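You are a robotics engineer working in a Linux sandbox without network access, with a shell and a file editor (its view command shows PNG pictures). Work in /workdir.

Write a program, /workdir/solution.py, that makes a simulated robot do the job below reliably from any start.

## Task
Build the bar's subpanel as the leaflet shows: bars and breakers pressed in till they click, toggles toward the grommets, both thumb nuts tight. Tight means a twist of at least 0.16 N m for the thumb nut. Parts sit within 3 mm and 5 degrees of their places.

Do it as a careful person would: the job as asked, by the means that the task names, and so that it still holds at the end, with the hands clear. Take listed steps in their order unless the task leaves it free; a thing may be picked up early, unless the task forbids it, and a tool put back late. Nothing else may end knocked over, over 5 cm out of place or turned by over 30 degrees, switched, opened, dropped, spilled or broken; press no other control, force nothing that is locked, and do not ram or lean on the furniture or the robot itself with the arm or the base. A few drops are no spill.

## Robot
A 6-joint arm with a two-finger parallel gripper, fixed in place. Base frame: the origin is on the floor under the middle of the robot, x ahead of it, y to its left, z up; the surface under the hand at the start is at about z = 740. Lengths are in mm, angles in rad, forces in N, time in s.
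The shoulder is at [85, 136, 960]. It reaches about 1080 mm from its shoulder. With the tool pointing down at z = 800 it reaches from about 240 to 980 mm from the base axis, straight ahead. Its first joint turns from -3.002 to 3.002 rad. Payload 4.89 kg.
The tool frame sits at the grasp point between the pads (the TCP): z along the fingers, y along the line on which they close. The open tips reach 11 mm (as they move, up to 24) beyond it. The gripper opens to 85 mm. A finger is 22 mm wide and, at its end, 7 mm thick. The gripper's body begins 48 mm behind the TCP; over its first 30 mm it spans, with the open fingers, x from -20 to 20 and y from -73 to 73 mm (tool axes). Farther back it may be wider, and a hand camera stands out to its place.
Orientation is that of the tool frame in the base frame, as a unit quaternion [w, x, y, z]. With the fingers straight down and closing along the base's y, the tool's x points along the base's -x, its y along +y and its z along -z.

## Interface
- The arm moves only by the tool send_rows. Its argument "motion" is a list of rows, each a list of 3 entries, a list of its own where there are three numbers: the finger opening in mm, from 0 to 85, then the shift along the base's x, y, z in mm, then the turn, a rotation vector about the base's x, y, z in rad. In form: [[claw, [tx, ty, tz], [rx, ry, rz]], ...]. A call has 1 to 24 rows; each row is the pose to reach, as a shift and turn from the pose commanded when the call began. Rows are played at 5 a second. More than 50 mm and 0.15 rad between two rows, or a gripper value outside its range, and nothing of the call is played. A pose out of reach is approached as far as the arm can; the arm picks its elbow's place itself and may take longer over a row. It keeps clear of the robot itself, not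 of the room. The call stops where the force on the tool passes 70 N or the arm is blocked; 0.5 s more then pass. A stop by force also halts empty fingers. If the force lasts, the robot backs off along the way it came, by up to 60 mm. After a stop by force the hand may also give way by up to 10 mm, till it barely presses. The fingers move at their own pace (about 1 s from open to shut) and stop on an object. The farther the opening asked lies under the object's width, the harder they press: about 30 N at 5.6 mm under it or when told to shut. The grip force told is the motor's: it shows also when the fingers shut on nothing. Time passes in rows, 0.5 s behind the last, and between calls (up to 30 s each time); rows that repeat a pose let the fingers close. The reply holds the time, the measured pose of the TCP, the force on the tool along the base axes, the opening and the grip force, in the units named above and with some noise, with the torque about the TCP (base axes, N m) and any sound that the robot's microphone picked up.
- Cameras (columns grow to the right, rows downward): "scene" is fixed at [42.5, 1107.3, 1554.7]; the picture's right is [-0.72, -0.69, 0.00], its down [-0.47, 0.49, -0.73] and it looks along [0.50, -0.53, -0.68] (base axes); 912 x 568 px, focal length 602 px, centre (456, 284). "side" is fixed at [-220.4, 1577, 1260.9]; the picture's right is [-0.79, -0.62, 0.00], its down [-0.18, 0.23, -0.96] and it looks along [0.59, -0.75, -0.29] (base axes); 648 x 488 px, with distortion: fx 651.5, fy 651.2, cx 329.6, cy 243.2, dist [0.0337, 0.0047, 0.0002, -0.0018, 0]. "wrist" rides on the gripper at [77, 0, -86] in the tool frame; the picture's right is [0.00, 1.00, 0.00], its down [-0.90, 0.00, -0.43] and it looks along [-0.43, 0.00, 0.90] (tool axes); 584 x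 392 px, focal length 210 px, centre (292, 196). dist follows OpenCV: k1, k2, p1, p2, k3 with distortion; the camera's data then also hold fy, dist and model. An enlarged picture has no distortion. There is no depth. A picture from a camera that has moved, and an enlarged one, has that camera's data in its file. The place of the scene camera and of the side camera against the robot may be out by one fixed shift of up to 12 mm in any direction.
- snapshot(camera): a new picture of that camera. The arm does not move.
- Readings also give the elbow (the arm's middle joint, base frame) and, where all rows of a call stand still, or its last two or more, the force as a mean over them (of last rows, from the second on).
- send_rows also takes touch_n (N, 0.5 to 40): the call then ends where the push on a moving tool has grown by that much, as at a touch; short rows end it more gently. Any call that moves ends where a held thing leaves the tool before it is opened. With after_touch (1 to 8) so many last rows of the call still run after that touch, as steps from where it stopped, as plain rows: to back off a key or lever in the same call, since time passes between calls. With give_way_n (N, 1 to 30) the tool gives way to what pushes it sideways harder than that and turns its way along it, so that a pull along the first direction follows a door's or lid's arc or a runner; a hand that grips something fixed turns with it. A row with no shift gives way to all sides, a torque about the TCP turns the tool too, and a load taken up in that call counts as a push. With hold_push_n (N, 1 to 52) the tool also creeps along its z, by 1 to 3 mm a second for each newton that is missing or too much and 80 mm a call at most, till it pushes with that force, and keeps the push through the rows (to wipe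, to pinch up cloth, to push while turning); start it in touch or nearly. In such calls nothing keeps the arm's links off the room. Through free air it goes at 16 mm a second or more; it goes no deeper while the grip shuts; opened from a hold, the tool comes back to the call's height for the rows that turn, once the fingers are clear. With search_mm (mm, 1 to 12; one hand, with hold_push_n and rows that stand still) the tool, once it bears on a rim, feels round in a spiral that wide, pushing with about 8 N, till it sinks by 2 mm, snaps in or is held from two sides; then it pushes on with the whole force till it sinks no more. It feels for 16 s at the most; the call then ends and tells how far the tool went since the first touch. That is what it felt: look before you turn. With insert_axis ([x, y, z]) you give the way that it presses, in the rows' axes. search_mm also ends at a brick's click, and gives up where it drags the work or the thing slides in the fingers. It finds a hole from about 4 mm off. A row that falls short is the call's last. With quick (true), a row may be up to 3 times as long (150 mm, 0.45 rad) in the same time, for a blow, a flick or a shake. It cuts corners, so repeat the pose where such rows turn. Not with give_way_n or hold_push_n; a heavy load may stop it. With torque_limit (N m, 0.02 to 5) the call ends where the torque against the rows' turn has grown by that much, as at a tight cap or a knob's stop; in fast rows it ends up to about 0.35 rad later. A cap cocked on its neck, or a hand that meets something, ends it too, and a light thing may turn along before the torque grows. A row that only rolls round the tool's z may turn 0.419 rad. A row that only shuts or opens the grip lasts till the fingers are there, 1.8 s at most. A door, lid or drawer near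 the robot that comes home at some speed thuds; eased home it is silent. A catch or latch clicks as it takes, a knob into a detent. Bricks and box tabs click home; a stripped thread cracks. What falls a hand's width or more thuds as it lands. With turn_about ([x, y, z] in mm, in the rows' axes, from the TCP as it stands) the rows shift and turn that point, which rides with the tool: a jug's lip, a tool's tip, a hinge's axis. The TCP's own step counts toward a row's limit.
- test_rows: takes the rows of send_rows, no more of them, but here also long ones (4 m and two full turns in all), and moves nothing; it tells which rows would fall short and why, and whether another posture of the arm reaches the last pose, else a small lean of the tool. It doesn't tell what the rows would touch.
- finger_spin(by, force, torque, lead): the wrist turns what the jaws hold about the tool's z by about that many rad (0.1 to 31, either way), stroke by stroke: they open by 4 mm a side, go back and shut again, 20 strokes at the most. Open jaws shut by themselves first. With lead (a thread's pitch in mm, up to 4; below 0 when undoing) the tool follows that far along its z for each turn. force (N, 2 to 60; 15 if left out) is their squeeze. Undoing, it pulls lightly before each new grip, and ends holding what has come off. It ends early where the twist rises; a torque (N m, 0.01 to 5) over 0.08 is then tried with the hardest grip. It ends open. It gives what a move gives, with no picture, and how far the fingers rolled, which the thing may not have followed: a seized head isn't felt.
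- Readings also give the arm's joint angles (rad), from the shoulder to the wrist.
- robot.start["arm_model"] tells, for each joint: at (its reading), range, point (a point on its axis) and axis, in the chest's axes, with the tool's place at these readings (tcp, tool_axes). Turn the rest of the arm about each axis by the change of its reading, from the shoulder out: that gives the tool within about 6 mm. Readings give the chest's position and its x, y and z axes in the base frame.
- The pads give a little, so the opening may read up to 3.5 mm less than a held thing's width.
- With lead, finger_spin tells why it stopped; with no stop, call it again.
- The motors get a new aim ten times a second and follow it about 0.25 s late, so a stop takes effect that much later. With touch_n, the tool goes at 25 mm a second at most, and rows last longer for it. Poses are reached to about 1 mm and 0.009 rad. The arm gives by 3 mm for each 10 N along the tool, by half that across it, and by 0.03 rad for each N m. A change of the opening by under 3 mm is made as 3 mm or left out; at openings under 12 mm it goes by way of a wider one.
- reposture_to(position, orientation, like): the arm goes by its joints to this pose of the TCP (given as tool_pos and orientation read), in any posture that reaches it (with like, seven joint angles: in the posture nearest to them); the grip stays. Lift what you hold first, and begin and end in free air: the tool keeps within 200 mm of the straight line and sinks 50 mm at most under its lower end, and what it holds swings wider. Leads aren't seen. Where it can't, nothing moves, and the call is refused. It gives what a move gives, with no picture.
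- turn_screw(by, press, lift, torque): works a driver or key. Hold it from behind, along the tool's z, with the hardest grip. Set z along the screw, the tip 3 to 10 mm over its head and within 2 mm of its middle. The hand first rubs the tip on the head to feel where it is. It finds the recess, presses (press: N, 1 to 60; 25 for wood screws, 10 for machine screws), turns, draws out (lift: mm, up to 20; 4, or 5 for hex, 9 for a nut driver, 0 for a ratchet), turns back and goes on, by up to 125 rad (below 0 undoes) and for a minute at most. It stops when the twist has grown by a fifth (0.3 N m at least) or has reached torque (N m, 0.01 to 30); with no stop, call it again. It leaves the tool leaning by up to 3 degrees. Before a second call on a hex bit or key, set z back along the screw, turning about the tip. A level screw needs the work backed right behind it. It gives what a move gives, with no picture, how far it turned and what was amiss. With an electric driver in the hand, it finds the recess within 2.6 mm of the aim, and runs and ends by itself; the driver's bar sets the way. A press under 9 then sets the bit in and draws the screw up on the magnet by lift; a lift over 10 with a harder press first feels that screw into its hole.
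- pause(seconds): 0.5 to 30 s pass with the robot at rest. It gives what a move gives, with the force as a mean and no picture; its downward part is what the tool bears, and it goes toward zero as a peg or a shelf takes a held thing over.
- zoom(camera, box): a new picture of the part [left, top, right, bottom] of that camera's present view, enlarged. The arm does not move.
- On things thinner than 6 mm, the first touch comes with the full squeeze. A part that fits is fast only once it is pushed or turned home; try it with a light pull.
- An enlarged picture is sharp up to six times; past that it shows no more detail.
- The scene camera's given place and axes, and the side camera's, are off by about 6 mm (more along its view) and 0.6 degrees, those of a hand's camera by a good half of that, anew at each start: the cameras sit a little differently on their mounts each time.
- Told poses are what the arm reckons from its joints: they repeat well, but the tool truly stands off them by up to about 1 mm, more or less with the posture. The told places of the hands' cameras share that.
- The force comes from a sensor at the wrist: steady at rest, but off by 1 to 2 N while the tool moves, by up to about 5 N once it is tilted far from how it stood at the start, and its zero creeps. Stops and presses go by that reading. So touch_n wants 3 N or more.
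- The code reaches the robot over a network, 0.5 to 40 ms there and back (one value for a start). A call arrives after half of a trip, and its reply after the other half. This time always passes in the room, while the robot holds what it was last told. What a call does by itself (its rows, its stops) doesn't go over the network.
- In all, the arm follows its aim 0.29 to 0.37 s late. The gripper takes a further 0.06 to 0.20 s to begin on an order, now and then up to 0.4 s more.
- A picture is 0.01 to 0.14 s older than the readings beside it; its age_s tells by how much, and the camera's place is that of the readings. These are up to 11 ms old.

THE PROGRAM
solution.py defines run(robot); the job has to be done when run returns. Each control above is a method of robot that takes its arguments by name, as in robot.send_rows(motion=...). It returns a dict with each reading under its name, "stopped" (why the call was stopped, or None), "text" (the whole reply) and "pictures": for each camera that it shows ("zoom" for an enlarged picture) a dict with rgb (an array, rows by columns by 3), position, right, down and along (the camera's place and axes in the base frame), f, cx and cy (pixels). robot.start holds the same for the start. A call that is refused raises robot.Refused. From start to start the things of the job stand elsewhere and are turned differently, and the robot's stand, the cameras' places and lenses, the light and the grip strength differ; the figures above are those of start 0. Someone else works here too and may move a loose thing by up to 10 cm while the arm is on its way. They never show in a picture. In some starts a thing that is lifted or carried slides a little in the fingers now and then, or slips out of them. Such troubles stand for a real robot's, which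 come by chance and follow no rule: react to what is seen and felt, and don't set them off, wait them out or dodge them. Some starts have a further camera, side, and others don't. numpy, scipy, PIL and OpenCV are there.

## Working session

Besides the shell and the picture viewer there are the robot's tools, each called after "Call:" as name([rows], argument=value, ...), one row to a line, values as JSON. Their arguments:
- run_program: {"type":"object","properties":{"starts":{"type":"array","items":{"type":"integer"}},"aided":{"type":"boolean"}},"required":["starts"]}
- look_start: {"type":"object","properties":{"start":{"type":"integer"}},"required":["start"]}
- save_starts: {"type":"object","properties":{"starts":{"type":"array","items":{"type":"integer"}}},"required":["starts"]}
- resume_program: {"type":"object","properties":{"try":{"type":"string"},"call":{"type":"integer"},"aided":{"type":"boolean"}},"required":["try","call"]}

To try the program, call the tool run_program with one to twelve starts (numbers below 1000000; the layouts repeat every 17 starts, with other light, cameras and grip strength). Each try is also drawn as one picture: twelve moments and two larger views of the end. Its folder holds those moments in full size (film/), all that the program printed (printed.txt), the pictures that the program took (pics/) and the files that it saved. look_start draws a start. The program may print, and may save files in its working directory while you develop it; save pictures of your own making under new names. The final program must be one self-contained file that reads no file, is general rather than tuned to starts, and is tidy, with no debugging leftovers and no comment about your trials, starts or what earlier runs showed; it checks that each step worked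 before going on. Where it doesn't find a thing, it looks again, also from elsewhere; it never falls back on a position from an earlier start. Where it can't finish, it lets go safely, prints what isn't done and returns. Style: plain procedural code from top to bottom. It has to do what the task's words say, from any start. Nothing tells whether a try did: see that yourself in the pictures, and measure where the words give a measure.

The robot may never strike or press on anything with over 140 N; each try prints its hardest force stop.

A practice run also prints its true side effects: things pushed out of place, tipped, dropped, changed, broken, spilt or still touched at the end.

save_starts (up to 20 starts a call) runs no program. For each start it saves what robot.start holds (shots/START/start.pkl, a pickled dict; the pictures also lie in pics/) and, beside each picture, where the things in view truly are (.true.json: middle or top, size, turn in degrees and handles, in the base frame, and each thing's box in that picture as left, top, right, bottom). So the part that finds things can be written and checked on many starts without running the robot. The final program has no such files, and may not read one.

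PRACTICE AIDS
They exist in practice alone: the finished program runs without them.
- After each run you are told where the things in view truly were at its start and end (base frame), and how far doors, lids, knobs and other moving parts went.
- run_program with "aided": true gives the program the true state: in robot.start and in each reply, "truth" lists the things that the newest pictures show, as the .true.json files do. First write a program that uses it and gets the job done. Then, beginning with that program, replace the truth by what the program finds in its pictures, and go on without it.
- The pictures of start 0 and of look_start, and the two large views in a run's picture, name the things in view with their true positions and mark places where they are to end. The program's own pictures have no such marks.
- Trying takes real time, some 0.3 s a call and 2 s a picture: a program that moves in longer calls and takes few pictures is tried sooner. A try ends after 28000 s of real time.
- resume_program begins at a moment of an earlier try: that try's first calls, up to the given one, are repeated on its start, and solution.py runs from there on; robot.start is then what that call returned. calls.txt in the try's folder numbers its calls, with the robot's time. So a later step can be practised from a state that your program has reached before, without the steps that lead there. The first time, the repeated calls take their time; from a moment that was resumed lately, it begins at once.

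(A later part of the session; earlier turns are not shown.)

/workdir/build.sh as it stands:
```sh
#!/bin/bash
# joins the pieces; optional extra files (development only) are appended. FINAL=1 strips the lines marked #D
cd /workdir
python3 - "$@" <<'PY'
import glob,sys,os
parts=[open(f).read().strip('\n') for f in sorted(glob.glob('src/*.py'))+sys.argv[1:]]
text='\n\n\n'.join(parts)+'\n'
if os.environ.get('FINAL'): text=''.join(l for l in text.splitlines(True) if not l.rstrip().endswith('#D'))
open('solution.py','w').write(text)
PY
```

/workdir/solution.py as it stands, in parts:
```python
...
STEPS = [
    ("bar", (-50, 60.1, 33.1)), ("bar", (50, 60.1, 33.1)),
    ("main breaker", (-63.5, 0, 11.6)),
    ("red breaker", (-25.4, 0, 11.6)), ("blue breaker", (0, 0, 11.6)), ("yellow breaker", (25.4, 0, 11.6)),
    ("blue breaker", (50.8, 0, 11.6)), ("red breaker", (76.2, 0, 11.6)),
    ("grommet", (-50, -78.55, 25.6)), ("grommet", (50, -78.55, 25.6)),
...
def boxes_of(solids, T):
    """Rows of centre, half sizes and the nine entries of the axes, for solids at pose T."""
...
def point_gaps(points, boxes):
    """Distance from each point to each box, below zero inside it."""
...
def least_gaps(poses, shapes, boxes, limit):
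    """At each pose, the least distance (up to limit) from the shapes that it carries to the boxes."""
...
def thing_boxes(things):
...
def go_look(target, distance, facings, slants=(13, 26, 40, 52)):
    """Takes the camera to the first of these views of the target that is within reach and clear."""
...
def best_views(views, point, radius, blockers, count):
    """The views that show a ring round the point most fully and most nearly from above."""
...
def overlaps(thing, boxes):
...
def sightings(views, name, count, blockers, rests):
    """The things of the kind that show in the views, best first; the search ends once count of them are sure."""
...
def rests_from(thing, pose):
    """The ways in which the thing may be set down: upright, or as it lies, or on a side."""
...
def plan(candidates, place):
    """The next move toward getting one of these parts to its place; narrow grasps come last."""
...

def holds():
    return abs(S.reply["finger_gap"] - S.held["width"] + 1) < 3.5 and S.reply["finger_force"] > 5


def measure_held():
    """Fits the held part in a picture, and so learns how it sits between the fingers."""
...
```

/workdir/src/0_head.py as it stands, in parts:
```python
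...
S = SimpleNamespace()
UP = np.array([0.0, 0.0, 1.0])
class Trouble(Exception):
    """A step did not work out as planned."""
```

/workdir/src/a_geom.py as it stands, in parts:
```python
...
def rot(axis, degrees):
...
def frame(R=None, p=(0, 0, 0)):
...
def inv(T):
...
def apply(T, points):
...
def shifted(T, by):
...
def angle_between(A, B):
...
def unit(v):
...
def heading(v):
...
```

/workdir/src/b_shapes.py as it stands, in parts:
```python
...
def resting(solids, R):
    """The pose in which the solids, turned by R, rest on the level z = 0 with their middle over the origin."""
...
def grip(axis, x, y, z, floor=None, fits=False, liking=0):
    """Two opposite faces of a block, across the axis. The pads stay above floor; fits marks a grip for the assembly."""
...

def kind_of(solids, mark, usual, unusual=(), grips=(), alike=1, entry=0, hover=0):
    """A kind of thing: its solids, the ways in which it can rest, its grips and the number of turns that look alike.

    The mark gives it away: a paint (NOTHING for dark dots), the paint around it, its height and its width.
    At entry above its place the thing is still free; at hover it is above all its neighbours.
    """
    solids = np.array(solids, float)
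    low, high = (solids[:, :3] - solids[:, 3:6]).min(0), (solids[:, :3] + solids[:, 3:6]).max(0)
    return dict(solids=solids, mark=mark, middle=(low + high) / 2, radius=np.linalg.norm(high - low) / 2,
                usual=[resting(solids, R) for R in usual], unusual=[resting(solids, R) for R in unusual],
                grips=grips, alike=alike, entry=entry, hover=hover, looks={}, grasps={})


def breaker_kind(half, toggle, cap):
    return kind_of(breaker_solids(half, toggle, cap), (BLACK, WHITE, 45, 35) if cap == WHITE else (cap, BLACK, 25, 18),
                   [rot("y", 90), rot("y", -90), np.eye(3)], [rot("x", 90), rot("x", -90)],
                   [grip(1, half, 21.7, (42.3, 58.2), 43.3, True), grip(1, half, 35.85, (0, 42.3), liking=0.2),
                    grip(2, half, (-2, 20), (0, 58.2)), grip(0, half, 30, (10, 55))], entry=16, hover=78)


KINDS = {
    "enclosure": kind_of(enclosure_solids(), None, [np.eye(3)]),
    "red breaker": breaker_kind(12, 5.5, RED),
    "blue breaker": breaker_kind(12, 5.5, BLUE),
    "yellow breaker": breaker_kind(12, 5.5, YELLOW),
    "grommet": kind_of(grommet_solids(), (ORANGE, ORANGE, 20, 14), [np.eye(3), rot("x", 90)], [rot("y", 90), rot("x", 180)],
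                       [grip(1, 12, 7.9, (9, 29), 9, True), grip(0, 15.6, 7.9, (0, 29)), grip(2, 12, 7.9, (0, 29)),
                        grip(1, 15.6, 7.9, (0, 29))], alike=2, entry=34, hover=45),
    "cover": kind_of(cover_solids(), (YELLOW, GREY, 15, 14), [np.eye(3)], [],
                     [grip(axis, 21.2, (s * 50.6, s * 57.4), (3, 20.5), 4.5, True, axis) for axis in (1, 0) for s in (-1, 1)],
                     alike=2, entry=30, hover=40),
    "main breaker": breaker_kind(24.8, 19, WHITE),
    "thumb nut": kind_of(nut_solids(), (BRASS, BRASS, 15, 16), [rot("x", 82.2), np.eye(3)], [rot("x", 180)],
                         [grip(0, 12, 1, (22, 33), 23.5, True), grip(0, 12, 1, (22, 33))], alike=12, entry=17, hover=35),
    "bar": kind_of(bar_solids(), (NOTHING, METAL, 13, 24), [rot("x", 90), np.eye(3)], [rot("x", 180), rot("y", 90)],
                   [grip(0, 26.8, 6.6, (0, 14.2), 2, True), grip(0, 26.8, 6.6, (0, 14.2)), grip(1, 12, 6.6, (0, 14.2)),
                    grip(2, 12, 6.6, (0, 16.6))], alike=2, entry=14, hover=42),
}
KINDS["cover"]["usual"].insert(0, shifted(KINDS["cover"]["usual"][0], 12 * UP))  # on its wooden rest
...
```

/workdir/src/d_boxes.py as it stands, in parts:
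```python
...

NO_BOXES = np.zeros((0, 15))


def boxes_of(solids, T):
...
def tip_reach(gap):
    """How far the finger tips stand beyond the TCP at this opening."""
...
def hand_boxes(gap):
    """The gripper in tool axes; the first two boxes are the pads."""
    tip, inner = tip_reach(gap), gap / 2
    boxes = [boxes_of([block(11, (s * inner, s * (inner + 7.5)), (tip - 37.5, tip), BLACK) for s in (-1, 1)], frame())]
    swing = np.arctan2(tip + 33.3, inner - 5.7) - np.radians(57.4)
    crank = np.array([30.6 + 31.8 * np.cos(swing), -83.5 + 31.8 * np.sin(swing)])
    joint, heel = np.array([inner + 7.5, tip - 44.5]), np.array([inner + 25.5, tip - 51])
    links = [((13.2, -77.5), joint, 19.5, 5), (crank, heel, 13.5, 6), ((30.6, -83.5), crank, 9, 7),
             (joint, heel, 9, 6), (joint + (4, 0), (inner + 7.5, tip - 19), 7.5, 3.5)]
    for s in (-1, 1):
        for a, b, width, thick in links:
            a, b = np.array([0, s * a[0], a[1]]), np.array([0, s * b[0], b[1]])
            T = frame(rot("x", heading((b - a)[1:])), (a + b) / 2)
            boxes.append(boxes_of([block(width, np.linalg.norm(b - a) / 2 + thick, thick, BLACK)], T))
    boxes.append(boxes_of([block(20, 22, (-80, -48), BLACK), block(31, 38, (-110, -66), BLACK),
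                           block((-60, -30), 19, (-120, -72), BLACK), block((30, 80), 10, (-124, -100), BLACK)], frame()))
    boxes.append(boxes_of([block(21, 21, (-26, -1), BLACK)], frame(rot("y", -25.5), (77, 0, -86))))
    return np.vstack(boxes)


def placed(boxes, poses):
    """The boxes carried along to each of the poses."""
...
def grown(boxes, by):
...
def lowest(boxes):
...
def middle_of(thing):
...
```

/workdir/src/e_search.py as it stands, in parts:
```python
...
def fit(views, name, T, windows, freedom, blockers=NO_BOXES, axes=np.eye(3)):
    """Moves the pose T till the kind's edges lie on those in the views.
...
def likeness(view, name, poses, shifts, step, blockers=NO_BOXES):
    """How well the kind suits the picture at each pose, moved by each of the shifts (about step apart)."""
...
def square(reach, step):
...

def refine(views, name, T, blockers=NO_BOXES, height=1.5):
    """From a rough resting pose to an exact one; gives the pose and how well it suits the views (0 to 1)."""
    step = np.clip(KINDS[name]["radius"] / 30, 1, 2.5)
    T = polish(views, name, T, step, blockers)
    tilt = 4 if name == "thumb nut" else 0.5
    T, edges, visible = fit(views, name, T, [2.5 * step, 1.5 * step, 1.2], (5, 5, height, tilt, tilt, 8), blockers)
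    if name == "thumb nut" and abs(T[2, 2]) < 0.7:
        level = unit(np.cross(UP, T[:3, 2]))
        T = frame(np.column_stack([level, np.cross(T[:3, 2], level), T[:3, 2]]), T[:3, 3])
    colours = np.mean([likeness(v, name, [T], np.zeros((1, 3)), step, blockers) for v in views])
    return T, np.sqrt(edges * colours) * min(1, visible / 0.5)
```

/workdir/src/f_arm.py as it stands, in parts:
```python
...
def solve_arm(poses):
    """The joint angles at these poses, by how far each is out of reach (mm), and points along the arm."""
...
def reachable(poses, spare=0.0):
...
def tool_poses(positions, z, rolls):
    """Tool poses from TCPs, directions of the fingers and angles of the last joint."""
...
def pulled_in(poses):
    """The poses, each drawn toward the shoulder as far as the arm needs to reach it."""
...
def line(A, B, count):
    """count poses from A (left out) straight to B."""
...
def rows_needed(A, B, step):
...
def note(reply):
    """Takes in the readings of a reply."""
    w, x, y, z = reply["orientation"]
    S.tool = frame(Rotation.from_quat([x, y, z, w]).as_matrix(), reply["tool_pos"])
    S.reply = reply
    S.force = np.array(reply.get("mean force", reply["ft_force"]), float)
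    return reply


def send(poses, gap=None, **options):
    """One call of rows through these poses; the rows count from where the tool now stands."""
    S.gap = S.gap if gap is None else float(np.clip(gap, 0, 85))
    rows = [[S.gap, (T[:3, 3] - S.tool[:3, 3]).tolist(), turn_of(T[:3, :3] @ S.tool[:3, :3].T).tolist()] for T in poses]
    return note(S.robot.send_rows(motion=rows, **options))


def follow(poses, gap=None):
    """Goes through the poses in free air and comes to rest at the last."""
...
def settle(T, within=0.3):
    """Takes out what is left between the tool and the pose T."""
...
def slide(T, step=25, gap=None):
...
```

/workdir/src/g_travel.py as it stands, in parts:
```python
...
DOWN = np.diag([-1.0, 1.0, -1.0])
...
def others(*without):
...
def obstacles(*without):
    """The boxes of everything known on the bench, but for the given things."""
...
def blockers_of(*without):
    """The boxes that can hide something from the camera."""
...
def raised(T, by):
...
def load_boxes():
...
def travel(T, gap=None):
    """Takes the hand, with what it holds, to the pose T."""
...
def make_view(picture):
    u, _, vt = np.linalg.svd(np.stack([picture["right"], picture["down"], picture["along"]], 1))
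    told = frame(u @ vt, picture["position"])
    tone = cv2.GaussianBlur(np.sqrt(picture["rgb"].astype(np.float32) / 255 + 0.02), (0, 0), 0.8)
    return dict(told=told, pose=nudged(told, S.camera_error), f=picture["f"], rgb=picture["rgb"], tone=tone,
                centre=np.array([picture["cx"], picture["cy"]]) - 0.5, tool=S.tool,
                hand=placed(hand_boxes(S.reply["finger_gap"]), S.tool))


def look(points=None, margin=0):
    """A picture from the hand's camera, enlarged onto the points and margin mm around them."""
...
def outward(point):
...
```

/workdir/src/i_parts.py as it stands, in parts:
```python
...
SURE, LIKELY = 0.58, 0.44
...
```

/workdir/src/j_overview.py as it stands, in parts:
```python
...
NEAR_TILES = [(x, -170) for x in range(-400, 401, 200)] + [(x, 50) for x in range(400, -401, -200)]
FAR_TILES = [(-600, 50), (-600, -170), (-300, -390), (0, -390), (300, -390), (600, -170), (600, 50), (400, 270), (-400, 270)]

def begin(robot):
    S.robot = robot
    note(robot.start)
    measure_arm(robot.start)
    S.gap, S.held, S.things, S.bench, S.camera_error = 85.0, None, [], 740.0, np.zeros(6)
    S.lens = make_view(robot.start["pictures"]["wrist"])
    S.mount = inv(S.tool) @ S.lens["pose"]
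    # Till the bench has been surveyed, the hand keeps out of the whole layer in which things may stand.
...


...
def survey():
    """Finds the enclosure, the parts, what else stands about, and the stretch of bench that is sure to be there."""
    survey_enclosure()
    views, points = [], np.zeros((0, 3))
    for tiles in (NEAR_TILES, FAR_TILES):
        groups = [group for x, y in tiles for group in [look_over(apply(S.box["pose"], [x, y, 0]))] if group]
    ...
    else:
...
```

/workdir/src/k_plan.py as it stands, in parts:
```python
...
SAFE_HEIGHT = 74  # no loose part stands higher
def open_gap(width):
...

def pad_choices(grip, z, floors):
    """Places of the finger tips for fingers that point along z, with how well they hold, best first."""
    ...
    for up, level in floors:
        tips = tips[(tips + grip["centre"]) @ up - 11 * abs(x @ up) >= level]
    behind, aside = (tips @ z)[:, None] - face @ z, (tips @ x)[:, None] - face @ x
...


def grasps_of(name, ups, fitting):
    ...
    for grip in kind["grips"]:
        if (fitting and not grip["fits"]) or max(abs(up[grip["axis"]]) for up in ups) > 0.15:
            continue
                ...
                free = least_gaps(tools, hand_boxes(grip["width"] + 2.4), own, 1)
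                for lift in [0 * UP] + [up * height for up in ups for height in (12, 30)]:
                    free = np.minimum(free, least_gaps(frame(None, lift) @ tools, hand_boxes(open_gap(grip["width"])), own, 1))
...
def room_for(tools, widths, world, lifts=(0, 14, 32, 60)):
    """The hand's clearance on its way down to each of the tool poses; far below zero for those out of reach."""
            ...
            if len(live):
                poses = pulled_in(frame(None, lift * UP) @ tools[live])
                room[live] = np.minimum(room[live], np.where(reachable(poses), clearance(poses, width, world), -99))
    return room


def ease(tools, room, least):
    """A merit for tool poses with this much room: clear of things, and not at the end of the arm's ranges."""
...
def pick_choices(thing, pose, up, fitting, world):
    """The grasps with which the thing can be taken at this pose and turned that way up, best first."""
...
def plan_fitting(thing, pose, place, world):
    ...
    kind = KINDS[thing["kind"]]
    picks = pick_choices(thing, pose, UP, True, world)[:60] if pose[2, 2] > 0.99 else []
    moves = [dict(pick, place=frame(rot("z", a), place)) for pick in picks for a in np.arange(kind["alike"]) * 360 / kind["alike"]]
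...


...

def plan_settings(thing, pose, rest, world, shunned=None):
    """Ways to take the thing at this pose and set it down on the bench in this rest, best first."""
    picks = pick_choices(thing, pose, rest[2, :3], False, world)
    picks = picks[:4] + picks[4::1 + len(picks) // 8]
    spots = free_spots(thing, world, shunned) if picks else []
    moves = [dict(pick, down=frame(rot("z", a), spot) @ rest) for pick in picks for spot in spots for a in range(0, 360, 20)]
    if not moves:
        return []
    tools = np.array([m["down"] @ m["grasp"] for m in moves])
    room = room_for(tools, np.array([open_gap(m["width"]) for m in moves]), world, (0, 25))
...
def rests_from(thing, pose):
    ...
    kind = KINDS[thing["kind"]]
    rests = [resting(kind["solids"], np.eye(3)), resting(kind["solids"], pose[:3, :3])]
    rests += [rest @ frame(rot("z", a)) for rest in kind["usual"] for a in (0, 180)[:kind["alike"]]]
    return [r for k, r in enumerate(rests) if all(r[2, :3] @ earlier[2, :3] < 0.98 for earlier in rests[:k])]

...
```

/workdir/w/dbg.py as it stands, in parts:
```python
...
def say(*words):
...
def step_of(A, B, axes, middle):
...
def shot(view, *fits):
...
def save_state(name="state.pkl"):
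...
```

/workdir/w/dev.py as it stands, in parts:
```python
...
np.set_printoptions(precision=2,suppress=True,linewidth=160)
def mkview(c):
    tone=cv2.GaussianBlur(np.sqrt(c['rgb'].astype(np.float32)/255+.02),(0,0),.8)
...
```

```bash
cd /workdir
python3 - <<'E'
import re
def sub(f,a,b,n=1):
    s=open(f).read();assert a in s,(f,a);open(f,'w').write(s.replace(a,b) if n==0 else s.replace(a,b,n))
# shapes
f='src/b_shapes.py'
sub(f,'''def kind_of(solids, mark, usual, unusual=(), grips=(), alike=1, entry=0, hover=0):''','''def kind_of(solids, mark, usual, unusual=(), grips=(), alike=1, **assembly):''')
sub(f,'''    At entry above its place the thing is still free; at hover it is above all its neighbours.
''','''    For the assembly: at hover above its place it is above all its neighbours, at entry it is still free, and
    below seat it has found its way in. It is pushed in the grip with push; the finger tips may press on its spot.
''')
sub(f,'''                grips=grips, alike=alike, entry=entry, hover=hover, looks={}, grasps={})''','''                grips=grips, alike=alike, looks={}, grasps={}, **assembly)''')
sub(f,'''grip(0, half, 30, (10, 55))], entry=16, hover=78)''','''grip(0, half, 30, (10, 55))],
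                   hover=78, entry=16, seat=4, push=34, spot=(0, 8, 58.2), clicks=True)''')
sub(f,'''grip(1, 15.6, 7.9, (0, 29))], alike=2, entry=34, hover=45),''','''grip(1, 15.6, 7.9, (0, 29))],
                       alike=2, hover=45, entry=34, seat=3, push=8, spot=(0, 0, 29), clicks=False),''')
sub(f,'''alike=2, entry=30, hover=40),''','''alike=2, hover=40, entry=28, seat=3, push=2, spot=None, clicks=False),''')
sub(f,'''grip(0, 12, 1, (22, 33))], alike=12, entry=17, hover=35),''','''grip(0, 12, 1, (22, 33)),
                          grip(0, 8.9, 1, (2, 20), liking=-0.3), grip(2, 8, 8, (0, 33), liking=-0.3)],
                         alike=12, hover=35, entry=17, seat=9.3, push=2, spot=None, clicks=False),''')
sub(f,'''(0, 16.6))], alike=2, entry=14, hover=42),''','''(0, 16.6))],
                   alike=2, hover=42, entry=14, seat=5, push=10, spot=(0, 0, 16.6), clicks=True),''')
# arm
f='src/f_arm.py'
sub(f,'''    S.force = np.array(reply.get("mean force", reply["ft_force"]), float)
''','''    S.force = np.array(reply.get("mean force", reply["ft_force"]), float)
    S.clicked |= any(sound in str(reply.get("heard")) for sound in ("snap", "click"))
    if "heard" in reply.get("text", ""): say("HEARD", reply.get("heard"), [l for l in reply["text"].split("\\n") if "heard" in l])  #D
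    if "heard: snap" in reply.get("text", ""): S.clicked = True  #D
''')
sub(f,'''def send(poses, gap=None, **options):''','''def holds():
    return abs(S.reply["finger_gap"] - S.held["width"] + 1) < 3.5 and S.reply["finger_force"] > 5


def send(poses, gap=None, **options):''')
sub(f,'''    return note(S.robot.send_rows(motion=rows, **options))
''','''    reply = note(S.robot.send_rows(motion=rows, **options))
    if S.held is not None and ("left the tool" in str(reply["stopped"]) or not holds()):
        raise Trouble("the " + S.held["kind"] + " slipped out of the fingers")
    return reply
''')
# views
f='src/g_travel.py'
sub(f,'''told = frame(u @ vt, picture["position"])''','''told = frame(u @ vt, picture["position"] - S.camera_shift)''')
f='src/j_overview.py'
sub(f,'''    S.robot = robot
''','''    S.robot, S.clicked = robot, False
''')
sub(f,'''    S.lens = make_view(''','''    S.camera_shift = robot.start["pictures"]["wrist"]["position"] - apply(S.tool, CAMERA)
    S.lens = make_view(''')
sub('src/d_boxes.py','NO_BOXES = np.zeros((0, 15))\n','NO_BOXES = np.zeros((0, 15))\nCAMERA = (77, 0, -86)\n')
sub('src/d_boxes.py','frame(rot("y", -25.5), (77, 0, -86))','frame(rot("y", -25.5), CAMERA)')
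# planner
f='src/k_plan.py'
sub(f,'''def pad_choices(''','''def way_up(closing, up=UP):
    """The direction nearest to up in which fingers that close along this line can come and go."""
    return unit(up - (closing @ up)[..., None] * closing)


def pad_choices(''')
sub(f,'''        tips = tips[(tips + grip["centre"]) @ up - 11 * abs(x @ up) >= level]''','''        tips = tips[(tips + grip["centre"]) @ up - 11 * abs(x @ up) - (grip["width"] / 2 + 12) * abs(up[axis]) >= level]''')
sub(f,'''or max(abs(up[grip["axis"]]) for up in ups) > 0.15:''','''or abs(ups[0][grip["axis"]]) > 0.72 or abs(ups[1][grip["axis"]]) > 0.15:''')
sub(f,'''[up * height for up in ups for height in (12, 30)]''','''[way_up(closing, up) * height for up in ups for height in (12, 30)]''')
sub(f,'''                poses = pulled_in(frame(None, lift * UP) @ tools[live])
''','''                poses = tools[live]
                poses[:, :3, 3] += lift * way_up(poses[:, :3, 1])
                poses = pulled_in(poses)
''')
sub(f,'''if pose[2, 2] > 0.99 else []''','''if pose[2, 2] > 0.85 else []''')
sub(f,'''def plan_settings(thing, pose, rest, world, shunned=None):
    """Ways to take the thing at this pose and set it down on the bench in this rest, best first."""
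    picks = pick_choices(thing, pose, rest[2, :3], False, world)
    picks = picks[:4] + picks[4::1 + len(picks) // 8]
''','''def plan_settings(thing, pose, rest, world, shunned=None):
    """Ways to take the thing at this pose and set it down on the bench in this rest, best first."""
    picks = pick_choices(thing, pose, rest[2, :3], False, world)
    return settings_for(thing, picks[:4] + picks[4::1 + len(picks) // 8], rest, world, shunned)


def settings_for(thing, picks, rest, world, shunned=None):
    """Ways to set the thing down in this rest when it is held in one of these ways, best first."""
''')
sub(f,'''    rests = [resting(kind["solids"], np.eye(3)), resting(kind["solids"], pose[:3, :3])]
    rests += [rest @ frame(rot("z", a)) for rest in kind["usual"] for a in (0, 180)[:kind["alike"]]]
''','''    rests = [resting(kind["solids"], (rest @ frame(rot("z", a)))[:3, :3])
             for rest in [frame()] + kind["usual"] + kind["unusual"] for a in (0, 180)[:kind["alike"]]]
    rests = [rests[0], max(rests, key=lambda r: r[2, :3] @ pose[2, :3])] + rests[:(1 + len(kind["usual"])) * min(2, kind["alike"])]
''')
E
cat > src/l_hands.py <<'E'
# ---------------------------------------------------------------- taking parts and setting them down


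def hover_over(T, gap, load=NO_BOXES):
    """The pose over T at which the hand and its load pass above every loose part."""
    rise = max(30, S.bench + SAFE_HEIGHT - lowest(placed(np.vstack([hand_boxes(gap), load]), T)).min())
    return pulled_in(shifted(T, rise * way_up(T[:3, 1])))


def feel_down(T, force, step):
    """Goes straight toward T till the push has grown by force; tells whether it met something."""
    count = min(24, rows_needed(S.tool, T, step))
    return bool(send(line(S.tool, T, count), touch_n=force)["stopped"])


def push(force):
    """Bears down with this force for a moment."""
    send([S.tool] * 6, hold_push_n=force, insert_axis=[0, 0, -1])


def set_gap(gap):
    send([S.tool], gap)


def measure_held(view):
    """Fits the held part in a picture, and so learns how it sits between the fingers."""
    thing, best = S.held, (0, None)
    for turn, x, z in [(turn, x, z) for turn in (0, -12, 12, -25, 25) for x in (0, -6, 6) for z in (0, 6)]:
        start = S.tool @ frame(rot("y", turn), [x, 0, z]) @ thing["in hand"]
        T, quality, _ = fit([view], thing["kind"], start, [4, 2.5, 1.5, 0.9, 0.7], (5, 1.5, 5, 1, 10, 1), axes=S.tool[:3, :3])
        best = max(best, (quality, T), key=lambda f: f[0])
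        if best[0] > 0.8:
            break
    say("held", best[0], step_of(thing["in hand"], inv(S.tool) @ best[1], np.eye(3), KINDS[thing["kind"]]["middle"]))  #D
    shot(view, (thing["kind"], best[1]))  #D
    if best[0] < 0.35:
        raise Trouble("the " + thing["kind"] + " does not sit well in the fingers")
    thing["in hand"] = inv(S.tool) @ best[1]


def held_middle():
    return apply(S.tool @ S.held["in hand"], KINDS[S.held["kind"]]["middle"])


def take(move):
    """Checks from just above that the part is where it should be, grips it and lifts it."""
    thing, width = move["thing"], move["width"]
    kind, gap = KINDS[thing["kind"]], open_gap(width)
    S.spot = middle_of(thing)
    travel(hover_over(thing["pose"] @ move["grasp"], gap), gap)
    view = look(middle_of(thing), kind["radius"] + 22)
    T, quality = refine([view], thing["kind"], thing["pose"], blockers_of(thing), height=0.6)
    say("take", thing["kind"], width, quality, step_of(thing["pose"], T, np.eye(3), kind["middle"]), "lean", np.degrees(np.arccos(-S.tool[2, 2])), "cramped" * S.cramped)  #D
    shot(view, (thing["kind"], T))  #D
    if quality < LIKELY:
        raise Trouble("the " + thing["kind"] + " is not where it was")
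    thing["pose"], target = T, T @ move["grasp"]
    if room_for(target[None], np.array([gap]), obstacles(thing))[0] < 0.3:
        raise Trouble("the " + thing["kind"] + " has less room than it seemed")
    slide(hover_over(target, gap))
    if feel_down(target, 6, 5) and np.linalg.norm(S.tool[:3, 3] - target[:3, 3]) > 3:
        raise Trouble("the fingers met something beside the " + thing["kind"])
    settle(target, 0.6)
    set_gap(0)
    thing.update({"in hand": inv(S.tool) @ T, "width": width, "clicked": False, "tight": False, "refusals": 0})
    S.held = thing
    say("shut", S.reply["finger_gap"], S.reply["finger_force"], S.force)  #D
    if not holds():
        release(gap)
        raise Trouble("the fingers missed the " + thing["kind"])
    slide(raised(S.tool, 10), 5)
    slide(hover_over(target, width, load_boxes()), 15)


def release(gap):
    """Opens the fingers and leaves the part where it is."""
    thing, S.held = S.held, None
    thing["pose"] = S.tool @ thing["in hand"]
    set_gap(gap)


def draw_back(height):
    slide(raised(S.tool, 12), 6)
    slide(raised(S.tool, height - 12), 20)


def set_down(move):
    """Stands the held part on the bench at the planned pose and draws the hand away."""
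    thing, width = move["thing"], move["width"]
    S.spot = move["down"][:3, 3]
    travel(hover_over(move["down"] @ inv(thing["in hand"]), width, load_boxes()))
    measure_held(look(held_middle(), min(KINDS[thing["kind"]]["radius"] + 12, 110)))
    target = move["down"] @ inv(thing["in hand"])
    target = shifted(target, max(0, S.bench - lowest(placed(hand_boxes(width), target)).min()) * UP)
    if room_for(target[None], np.array([open_gap(width)]), obstacles(thing))[0] < 0:
        raise Trouble("the " + thing["kind"] + " has shifted too far in the fingers")
    slide(hover_over(target, width, load_boxes()))
    met = feel_down(shifted(target, 4 * UP), 6, 5) or feel_down(shifted(target, -3 * UP), 3, 0.7)
    say("down", met, S.tool[2, 3] - target[2, 3], S.force, S.reply["finger_gap"])  #D
    if S.tool[2, 3] > target[2, 3] + 7:
        raise Trouble("the " + thing["kind"] + " met something before it reached the bench")
    release(open_gap(width))
    thing["pose"] = move["down"]
    draw_back(hover_over(target, S.gap)[2, 3] - target[2, 3])
E
cat > src/m_fit.py <<'E'
# ---------------------------------------------------------------- putting parts in their places

FEELING = [(0, 0)] + [(r, a + 30 * (r > 2)) for r, step in ((1.1, 60), (2.2, 36)) for a in range(0, 360, step)]
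TWIST = 0.24


def measure_box(view, *without):
    """The enclosure's pose as the hand's camera sees it from here; the arm's reckoning differs a little with its posture."""
    blockers = np.vstack([blockers_of(S.box, S.held, *without), grown(placed(load_boxes(), S.tool), 1)])
    T, quality, visible = fit([view], "enclosure", S.box["pose"], [2.5, 1.6, 1.1, 0.8], (1, 1, 0.5, 0.05, 0.05, 0.15), blockers)
    say("box", quality, visible, step_of(S.box["pose"], T, S.box["pose"][:3, :3], np.zeros(3)))  #D
    shot(view, ("enclosure", T))  #D
    return T if quality > 0.45 and visible > 0.03 and np.linalg.norm(T[:3, 3] - S.box["pose"][:3, 3]) < 3 else S.box["pose"]


def aim(move):
    """The tool pose at which the held part, as it now sits in the fingers, is at its place."""
    view = look([held_middle(), apply(S.box["pose"], move["place"][:3, 3])], np.clip(KINDS[S.held["kind"]]["radius"] + 15, 55, 110))
    measure_held(view)
    home = measure_box(view) @ move["place"] @ inv(S.held["in hand"])
    if room_for(home[None], np.array([move["width"] + 2]), obstacles(S.held))[0] < -1.5:
        raise Trouble("the " + S.held["kind"] + " has shifted too far in the fingers")
    return home


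def bring_over(move):
    """Brings the held part to just over its place, and gives the tool pose at which it is home."""
    kind = KINDS[move["thing"]["kind"]]
    travel(raised(S.box["pose"] @ move["place"] @ inv(S.held["in hand"]), kind["hover"]))
    home = aim(move)
    slide(raised(home, kind["hover"]))
    if feel_down(shifted(home, kind["entry"] * UP), 6, 5):
        raise Trouble("the " + move["thing"]["kind"] + " met something over its place")
    home = aim(move)
    settle(shifted(home, kind["entry"] * UP), 0.25)
    return home


def feel_in(home, kind):
    """Lowers the held part; where it lands on a rim, it is lifted and tried a little to the side."""
    for radius, angle in FEELING:
        target = shifted(home, radius * rot("z", angle)[0])
        if radius:
            rise = S.tool[2, 3] - home[2, 3] + 2.5
            follow([raised(S.tool, 2.5), shifted(target, rise * UP)])
        feel_down(shifted(target, -1.5 * UP), 4, 1)
        trace("feel", home)  #D
        if S.tool[2, 3] - home[2, 3] > kind["seat"] and kind["push"] > 5:
            push(9)
            push(1.5)
            trace("nudge", home)  #D
        if S.tool[2, 3] - home[2, 3] < kind["seat"]:
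            return
    raise Trouble("the " + S.held["kind"] + " does not go in")


def put_in(move):
    """Puts the held part in its place, pushes it home as far as the grip allows, lets go and looks at it."""
    thing, kind = move["thing"], KINDS[move["thing"]["kind"]]
    S.spot, S.clicked = apply(S.box["pose"], move["place"][:3, 3]), False
    home = bring_over(move)
    feel_in(home, kind)
    if kind["push"] > 5:
        for force in (kind["push"] / 2, kind["push"], kind["push"]):
            if not S.clicked:
                push(force)
                trace("push", home)  #D
        push(1.5)
        trace("eased", home)  #D
    thing["clicked"] = S.clicked
    release(move["width"] + 6)
    thing["pose"] = S.box["pose"] @ move["place"] @ frame(None, max(0, S.tool[2, 3] - home[2, 3]) * UP)
    draw_back(55)
    inspect(thing)


def inspect(thing):
    """Measures, from where the hand is, how a part sits in the enclosure."""
    view = look(middle_of(thing), np.clip(KINDS[thing["kind"]]["radius"] + 20, 70, 130))
    to_box = S.box["pose"] @ inv(measure_box(view))
    T, quality, _ = max((fit([view], thing["kind"], shifted(inv(to_box) @ thing["pose"], z * UP), [3, 2, 1.3, 0.9], (3, 3, 5, 3, 3, 3),
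                             blockers_of(thing)) for z in (0, -4, 4)), key=lambda f: f[1])
    shot(view, (thing["kind"], T))  #D
    say("inspect", thing["kind"], quality, apply(inv(S.box["pose"]), (to_box @ T)[:3, 3]), np.degrees(np.arccos(T[2, 2])))  #D
    if quality < 0.55:
        raise Trouble("the " + thing["kind"] + " is not seen in its place")
    thing["pose"] = to_box @ T


def misfit(thing, place):
    """How far a part is beside its place and above it (mm), and turned out of it (degrees)."""
    T, alike = inv(S.box["pose"]) @ thing["pose"], KINDS[thing["kind"]]["alike"]
    turns = [heading(T[:3, 0])] if alike > 2 else (0, 180)[:alike]
    return np.linalg.norm(T[:2, 3] - place[:2]), T[2, 3] - place[2], min(angle_between(T, rot("z", a)) for a in turns)


def sits_in(thing, place):
    beside, above, turned = misfit(thing, place)
    return beside < 3.5 and -4 < above < KINDS[thing["kind"]]["seat"] + 1.5 and turned < 9 and thing.get("refusals", 0) < 2


def press(thing):
    """Presses the part home with the tips of the shut fingers."""
    point = apply(thing["pose"], KINDS[thing["kind"]]["spot"])
    tools, merits = [], []
    for turn in range(0, 360, 90):
        for lean in (0, -6, 6, -12, 12, -20, 20, -28, 28):
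            R = S.box["pose"][:3, :3] @ rot("z", turn) @ rot("y", lean) @ DOWN
            tools.append(frame(R, point + 3 * UP - R @ [11 * np.sign(-R[2, 0]) * (lean != 0), 0, tip_reach(0)]))
            merits.append(-abs(lean) / 10 - abs(solve_arm(tools[-1])[0][5] - solve_arm(S.tool)[0][5]) / 20)
    tools = np.array(tools)
    merits = ease(tools, room_for(tools, np.zeros(len(tools)), obstacles()), 1.5) + merits
    if merits.max() == -np.inf:
        raise Trouble("there is no room to press the " + thing["kind"])
    target = tools[merits.argmax()]
    travel(raised(target, 35), 0)
    settle(raised(target, 35), 0.6)
    S.clicked = False
    feel_down(target, 5, 5) or feel_down(shifted(target, -7 * UP), 4, 1)
    trace("tips", target)  #D
    for force in (18, 32, 48) if KINDS[thing["kind"]]["clicks"] else (15,):
        if not S.clicked:
            push(force)
            trace("press", target)  #D
    push(1.5)
    thing["clicked"] = S.clicked
    draw_back(50)
    set_gap(70)
    inspect(thing)


def spin(thing, place, by):
    """Turns a thumb nut on its stud, with the fingers as upright as the arm's reach allows; tells whether it met its stop."""
    head = apply(S.box["pose"], [*place[:2], place[2] + max(0, misfit(thing, place)[1]) + 22])
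    roll = np.array(np.clip(solve_arm(S.tool)[0][5], -2, 2))
    for lean in np.arange(0, 12, 0.5):
        z = rot("z", outward(head)) @ rot("y", -lean) @ -UP
        target = tool_poses(head + 5.5 * UP + z * (3.5 - 0.3 * lean - tip_reach(24)), z, roll)
        if reachable(np.array([target, shifted(target, -8 * UP)]), 1).all():
            break
    travel(raised(target, 30), 38)
    if feel_down(target, 5, 4):
        raise Trouble("the fingers met something beside the thumb nut")
    settle(target, 0.4)
    reply = note(S.robot.finger_spin(by=by, force=15, torque=TWIST, lead=np.sign(by)))
    S.gap = reply["finger_gap"]
    say("spin", by, "lean", lean, S.tool[:3, 3] - target[:3, 3], {k: v for k, v in reply.items() if k not in ("pictures", "text", "truth") and "chest" not in k and k not in ("joint angles", "elbow", "tool_pos", "orientation")}, repr(reply["text"][:300]))  #D
    thing["pose"] = shifted(thing["pose"], min(0, S.tool[2, 3] - target[2, 3]) * UP)
    set_gap(38)
    draw_back(40)
    inspect(thing)
    return abs(reply["fingers rolled"]) < abs(by) - 0.3


def tighten(thing, place):
    """Runs a thumb nut down till it takes the twist; one that binds on the way is backed off and started again."""
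    for _ in range(7):
        if not sits_in(thing, place):
            raise Trouble("the thumb nut has left its stud")
        if spin(thing, place, 22.0):
            if misfit(thing, place)[1] < 2.5:
                return
            spin(thing, place, -5.0)
    raise Trouble("the thumb nut does not run down")


def secure(thing, place):
    """Presses or tightens a part that sits in its place, and makes sure that it is home."""
    kind = KINDS[thing["kind"]]
    S.spot = middle_of(thing)
    thing["refusals"] = thing.get("refusals", 0) + 1
    if thing["kind"] == "thumb nut":
        tighten(thing, place)
    elif (not thing.get("clicked") if kind["clicks"] else misfit(thing, place)[1] > 1.5) and kind["spot"]:
        press(thing)
    beside, above, turned = misfit(thing, place)
    say("SECURE", thing["kind"], beside, above, turned, thing.get("clicked"))  #D
    if kind["clicks"] and not thing["clicked"] and above > 1.2:
        raise Trouble("the " + thing["kind"] + " did not click")
    if not thing.get("clicked") and (beside > 2.5 or above > 2.5 or turned > 4):
        raise Trouble("the " + thing["kind"] + " does not sit home")
    thing["placed"] = True
    if kind["clicks"]:
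        solids = kind["solids"] + [*place, 0, 0, 0, 0, 0]
        KINDS["enclosure"].update(solids=np.vstack([KINDS["enclosure"]["solids"], solids]), looks={})
        S.things = others(thing)
E
cat >> w/dbg.py <<'E'


def trace(tag, home):
    r = S.reply
    say(tag, "dz", S.tool[2, 3] - home[2, 3], "dxy", S.tool[:2, 3] - home[:2, 3], "F", S.force, "gap", r["finger_gap"], str(r["stopped"])[:42])
E
```

```text
(no output)
```

```bash
cd /workdir && python3 - <<'E'
def sub(f,a,b,n=1):
    s=open(f).read();assert a in s,(f,a);open(f,'w').write(s.replace(a,b) if n==0 else s.replace(a,b,n))
f='src/e_search.py'
sub(f,'def refine(views, name, T, blockers=NO_BOXES, height=1.5):','def refine(views, name, T, blockers=NO_BOXES, height=1.5, tilt=0.5):')
sub(f,'''    tilt = 4 if name == "thumb nut" else 0.5
''','''    tilt = max(tilt, 4 * (name == "thumb nut"))
''')
sub(f,'abs(T[2, 2]) < 0.7:','abs(T[2, 2]) < 0.97:')
f='src/j_overview.py'
sub(f,'for tiles in (NEAR_TILES, FAR_TILES):','for tiles in (NEAR_TILES, FAR_TILES, NEAR_TILES):')
f='src/l_hands.py'
sub(f,'''    if quality < LIKELY:
        raise''','''    if quality < LIKELY:
        thing["pose"] = None
        raise''')
sub(f,'''"clicked": False, "tight": False, "refusals": 0}''','''"clicked": False, "refusals": 0, "mishaps": 0}''')
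sub(f,'''    measure_held(look(held_middle(), min(KINDS[thing["kind"]]["radius"] + 12, 110)))
''','''    careful = thing["mishaps"] < 3
    if careful:
        measure_held(look(held_middle(), min(KINDS[thing["kind"]]["radius"] + 12, 110)))
''')
sub(f,'''    if S.tool[2, 3] > target[2, 3] + 7:''','''    if careful and S.tool[2, 3] > target[2, 3] + 7:''')
E
cat > src/n_again.py <<'E'
# ---------------------------------------------------------------- finding a part that has fallen or been moved


def tilts():
    """Rotations that turn a part's six faces, and directions spread evenly between them, upward."""
    k = np.arange(56) + 0.5
    heights, angles = 1 - k / 28, k * np.pi * (3 - np.sqrt(5))
    faces = [rot("x", a) for a in (0, 90, 180, 270)] + [rot("y", 90), rot("y", -90)]
    return faces + [rot("y", -np.degrees(np.arccos(z))) @ rot("z", np.degrees(a)) for z, a in zip(heights, angles)]


def climb(views, name, T, step, blockers):
    """Turns and shifts the pose, in ever smaller steps, to where the kind suits the views best."""
    kind = KINDS[name]
    grid = np.stack(np.meshgrid(*[(-1, 0, 1)] * 3), -1).reshape(-1, 3)
    shifts = np.stack(np.meshgrid(*[np.arange(-2, 3)] * 3), -1).reshape(-1, 3) * 0.6
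    for size in step * np.array([1, 1, 0.7, 0.5, 0.35]):
        middle = apply(T, kind["middle"])
        poses = [frame(R, middle) @ shifted(T, -middle) for R in Rotation.from_rotvec(grid * 1.5 * size / kind["radius"]).as_matrix()]
        scores = np.mean([likeness(v, name, poses, shifts * size, size, blockers) for v in views], 0)
        k, m = np.unravel_index(scores.argmax(), scores.shape)
        T = shifted(poses[k], shifts[m] * size)
    return T


def search_askew(views, name, spot, reach, blockers):
    """Poses of the kind near a spot, turned any way and at any height at which it is clear of other things."""
    kind = KINDS[name]
    step = np.clip(kind["radius"] / 7, 3.5, 12)
    shifts, own = square(reach, step), boxes_of(kind["solids"], frame())
    poses = [frame(rot("z", a) @ R, [*spot[:2], S.bench + 40]) @ frame(None, -kind["middle"]) for R in tilts() for a in range(0, 360, 15)]
    scores = likeness(views[0], name, poses, shifts, step)
    guesses = []
    for _ in range(14):
        near = np.linalg.norm(shifts - shifts[scores.max(0).argmax()], axis=1) < 0.4 * kind["radius"]
        for k in np.argsort(-scores[:, near].max(1))[:8]:
            T = shifted(poses[k], shifts[near][scores[k, near].argmax()])
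            ray = apply(T, kind["middle"]) - views[0]["pose"][:3, 3]
            slides = np.arange(-35, 75, 5)[:, None] * ray / ray[2]
            moved = np.array([shifted(T, slide) for slide in slides])
            gaps = np.minimum(least_gaps(moved, own, blockers, 30), lowest(placed(own, moved)).min(1) - S.bench)
            merits = np.mean([likeness(v, name, [T], slides, step, blockers)[0] for v in views], 0) * (np.abs(gaps) < 2 * step + 4)
            guesses.append((merits.max(), moved[merits.argmax()]))
        scores[:, near] = 0
    return [climb(views, name, T, step, blockers) for _, T in sorted(guesses, key=lambda g: -g[0])[:10]]


def look_round(spot):
    """Enlarged pictures of a spot from above and from two more sides."""
    spot, views = np.array([*spot[:2], S.bench + 30]), []
    for turn, slants in ((0, (13, 26, 40, 52)), (110, (22, 10, 35, 50)), (-110, (22, 10, 35, 50))):
        facings = [outward(spot) + share * turn for share in (1, 0.7, 0.35)]
        if any(go_look(spot, distance, facings, slants) for distance in (370, 450, 560)):
            views.append(look(spot, 150))
    return views


def lost_things():
    return [t for t in S.things if t["pose"] is None]


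def examine(spot, place):
    """Checks the loose parts round a spot, and searches there for those that are missing."""
    views = look_round(spot)
    S.examined = views  #D
    for thing in S.things:
        if not thing["placed"] and thing["pose"] is not None and np.linalg.norm((middle_of(thing) - spot)[:2]) < 150:
            blockers = blockers_of(thing)
            best = best_views(views, middle_of(thing), 0.7 * KINDS[thing["kind"]]["radius"], blockers, 2)
            T, quality = refine(best, thing["kind"], thing["pose"], blockers) if best else (thing["pose"], 1)
            say("recheck", thing["kind"], quality)  #D
            thing["pose"] = T if quality > LIKELY else None
    for thing in lost_things() if views else ():
        name, kind, blockers = thing["kind"], KINDS[thing["kind"]], blockers_of()
        found = [(t["pose"], t["quality"] + 0.04) for t in sightings(views, name, 1, blockers, kind["usual"] + kind["unusual"])[:1]]
        if not found or found[0][1] < 0.72:
            poses = search_askew(views, name, spot, 130, blockers) + [S.box["pose"] @ frame(None, place)]
            found += [refine(views, name, T, blockers, 6, 10) for T in poses]
        found = [(T, quality) for T, quality in found if quality > 0.48 and not overlaps(dict(kind=name, pose=T), blockers)]
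        say("seek", name, [(q, apply(T, kind["middle"])) for T, q in sorted(found, key=lambda f: -f[1])[:3]])  #D
        if found:
            thing["pose"] = max(found, key=lambda f: f[1])[0]
            own = thing_boxes([thing])
            S.clutter = S.clutter[(point_gaps(S.clutter[:, :3], own).min(1) > 12) | (S.clutter[:, 3] > 20)]
        for v in views: shot(v, (name, thing["pose"]))  #D


def look_again(spot, place):
    """Looks round the spot; a part that is still missing is sought in the enclosure and then all over the bench."""
    examine(spot, place)
    if lost_things() and 40 < np.linalg.norm((spot - S.box["pose"][:3, 3])[:2]) < 300:
        examine(S.box["pose"][:3, 3], place)
    for tile in sorted(apply(S.box["pose"], [(x, y, 0) for x, y in NEAR_TILES + FAR_TILES]), key=lambda p: np.linalg.norm(p - spot)):
        if not lost_things():
            return
        if any(go_look(tile, distance, [outward(tile)]) for distance in (440, 520, 620)):
            view, name = look(tile, 170), lost_things()[0]["kind"]
            for guess in sightings([view], name, 1, blockers_of(), KINDS[name]["usual"] + KINDS[name]["unusual"])[:1]:
                examine(middle_of(guess), place)
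    if lost_things():
        raise Trouble("the " + lost_things()[0]["kind"] + " is nowhere to be seen")
E
cat > src/o_job.py <<'E'
# ---------------------------------------------------------------- the job


def put_aside():
    """Sets the held part down on a free spot, in any rest that the grip allows."""
    thing = S.held
    thing["mishaps"] += 1
    picks = [dict(thing=thing, grasp=inv(thing["in hand"]), width=thing["width"], merit=0)]
    for shunned in (S.spot, None):
        for rest in rests_from(thing, S.tool @ thing["in hand"]):
            moves = settings_for(thing, picks, rest, obstacles(thing), shunned)
            if moves:
                return set_down(moves[0])
    raise Trouble("there is no room to set down the " + thing["kind"])


def free_hand():
    """Lifts the hand clear and empties it."""
    if S.held is not None and not holds():
        S.spot = held_middle()
        S.held["pose"], S.held = None, None
    slide(hover_over(S.tool, S.reply["finger_gap"], load_boxes()), 12)
    if S.held is not None:
        spot = S.spot
        put_aside()
        S.spot = spot


def do_step(name, place):
    """Gets one part to its place. After any trouble the hand is emptied and the things near by are looked at anew."""
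    troubles, troubled = 0, False
    for _ in range(30):
        S.variety = 0.5 * (troubles > 1)
        try:
            if troubled:
                free_hand()
                look_again(S.spot, place)
                troubled = False
            loose = [t for t in S.things if t["kind"] == name and not t["placed"]][:1 if name == "bar" else None]
            for thing in loose:
                if sits_in(thing, place):
                    return secure(thing, place)
            move = plan(loose, place)
            take(move)
            if "down" in move:
                set_down(move)
            else:
                put_in(move)
        except (Trouble, S.robot.Refused) as trouble:
            say("TROUBLE", trouble, S.tool[:3, 3], apply(inv(S.box["pose"]), S.tool[:3, 3]), str(S.reply["stopped"])[:60])  #D
            troubles, troubled = troubles + 1 + 3 * troubled * bool(lost_things()), True
            if troubles > 10:
                raise
    raise Trouble("the " + name + " did not get to its place")


def withdraw():
    """Lets go of anything that is still held and takes the hand up, clear of the work."""
    for _ in range(4):
        try:
            free_hand()
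            slide(raised(S.tool, max(0, S.bench + 220 - S.tool[2, 3])))
            return
        except (Trouble, S.robot.Refused):
            continue


def run(robot):
    begin(robot)
    done = 0
    try:
        survey()
        save_state()  #D
        for name, place in STEPS:
            do_step(name, place)
            done += 1
    except (Trouble, robot.Refused) as trouble:
        print("Stopped:", trouble)
        print("Not done:", ", ".join(name for name, _ in STEPS[done:]))
    withdraw()
    if done == len(STEPS):
        print("The subpanel is built.")
E
sed -i 's/^def begin(robot):/def begin(robot):/' src/j_overview.py
python3 - <<'E'
s=open('/workdir/w/dev.py').read()
s=s.replace("def mkview(c):","S.clicked=False;S.camera_shift=np.zeros(3)\ndef mkview(c):")
open('/workdir/w/dev.py','w').write(s)
E
./build.sh w/dbg.py && python3 -m pyflakes solution.py 2>/dev/null | head; OMP_NUM_THREADS=1 python3 w/t8.py runs/010_start21/survey.pkl runs/010_start29/survey.pkl
```

```text
runs/010_start21/survey.pkl
   [bar w54 -45>45 r9,9 @[ 255. -119.]] [bar w54 0>0 r15,4] 1s
   [bar w54 -38>53 r12,13 @[ -25. -178.]] [bar w54 0>0 r15,4] 1s
   [mai w72 -0>0 r12,15 @[154.  59.]] [mai w72 45>-45 r13,12 @[ -25. -178.]] [mai w43 0>0 r15,15] 4s
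   [red w72 45>-45 r15,15 @[229.   9.]] [red w43 0>0 r15,7] 2s
   [blu w72 45>-45 r14,15 @[ 297. -195.]] [blu w43 0>0 r15,7] 2s
   [yel w72 -38>52 r10,15 @[ 297. -195.]] [yel w43 0>0 r15,7] 2s
   [blu w43 45>-45 r15,15 @[ 297. -178.]] [blu w43 0>0 r15,7] 2s
   [red w72 -37>52 r15,15 @[ 323. -136.]] [red w43 0>0 r15,7] 1s
   [gro w16 0>0 r15,9] 0s
   [gro w16 -0>0 r15,9] 0s
   [cov w7 0>0 r8,7] 1s
   [thu w18 -39>-38 r11,15 @[ 233. -126.]] [thu w24 45>-38 r15,15 @[ 331. -110.]] [thu w24 0>0 r15,13] 8s
   [!thu w33 11>11 r2,15 @[253. -44.]] [thu w24 -45>38 r14,15 @[ 331. -110.]] [thu w24 0>0 r15,13] 7s
runs/010_start29/survey.pkl
   [blu w72 0>0 r15,15 @[ -79. -175.]] [bar w17 0>0 r15,15 @[220. -94.]] [bar w54 -37>53 r4,13 @[ 263. -111.]] [bar w54 0>0 r15,4] 11s
   [bar w54 -0>0 r15,15 @[305. -43.]] [bar w54 -37>53 r5,13 @[ 263. -111.]] [bar w54 0>0 r15,4] 2s
   [mai w72 45>-45 r15,12 @[ 220. -136.]] [mai w43 0>0 r15,15] 1s
   [red w43 -23>68 r3,15 @[288. -69.]] [red w43 0>0 r15,7] 1s
   [blu w72 -30>60 r5,12 @[288. -69.]] [blu w43 0>0 r15,7] 0s
   [yel w72 -30>60 r9,12 @[288. -69.]] [yel w43 0>0 r15,7] 0s
   [blu w72 -0>0 r15,15 @[ 338. -135.]] [blu w72 -38>52 r15,15 @[ 254. -103.]] [blu w43 0>0 r15,7] 3s
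   [red w72 -0>0 r15,15 @[239. -10.]] [red w72 45>-45 r15,15 @[246.  42.]] [red w43 0>0 r15,7] 3s
   [gro w16 -0>0 r15,9] 0s
   [gro w16 0>0 r15,9] 0s
   [cov w7 0>0 r8,7] 0s
   [thu w24 -37>45 r15,15 @[289.  33.]] [thu w24 0>0 r15,13] 2s
   [!thu w24 -7>-7 r1,15 @[262. -26.]] [thu w24 -15>68 r15,15 @[246.  59.]] [thu w24 0>0 r15,13] 4s
```

```bash
cd /workdir && cat > w/undef.py <<'E'
import ast,builtins,sys
t=ast.parse(open('/workdir/solution.py').read())
names=set(dir(builtins))
for n in ast.walk(t):
    if isinstance(n,(ast.FunctionDef,ast.ClassDef)): names.add(n.name)
    elif isinstance(n,ast.Name) and isinstance(n.ctx,ast.Store): names.add(n.id)
    elif isinstance(n,ast.arg): names.add(n.arg)
    elif isinstance(n,ast.alias): names.add((n.asname or n.name).split('.')[0])
    elif isinstance(n,ast.ExceptHandler) and n.name: names.add(n.name)
used={n.id for n in ast.walk(t) if isinstance(n,ast.Name) and isinstance(n.ctx,ast.Load)}
print('undefined',used-names,'unused',{n.name for n in t.body if isinstance(n,ast.FunctionDef)}-used)
E
python3 w/undef.py
```

```text
undefined set() unused set()
```

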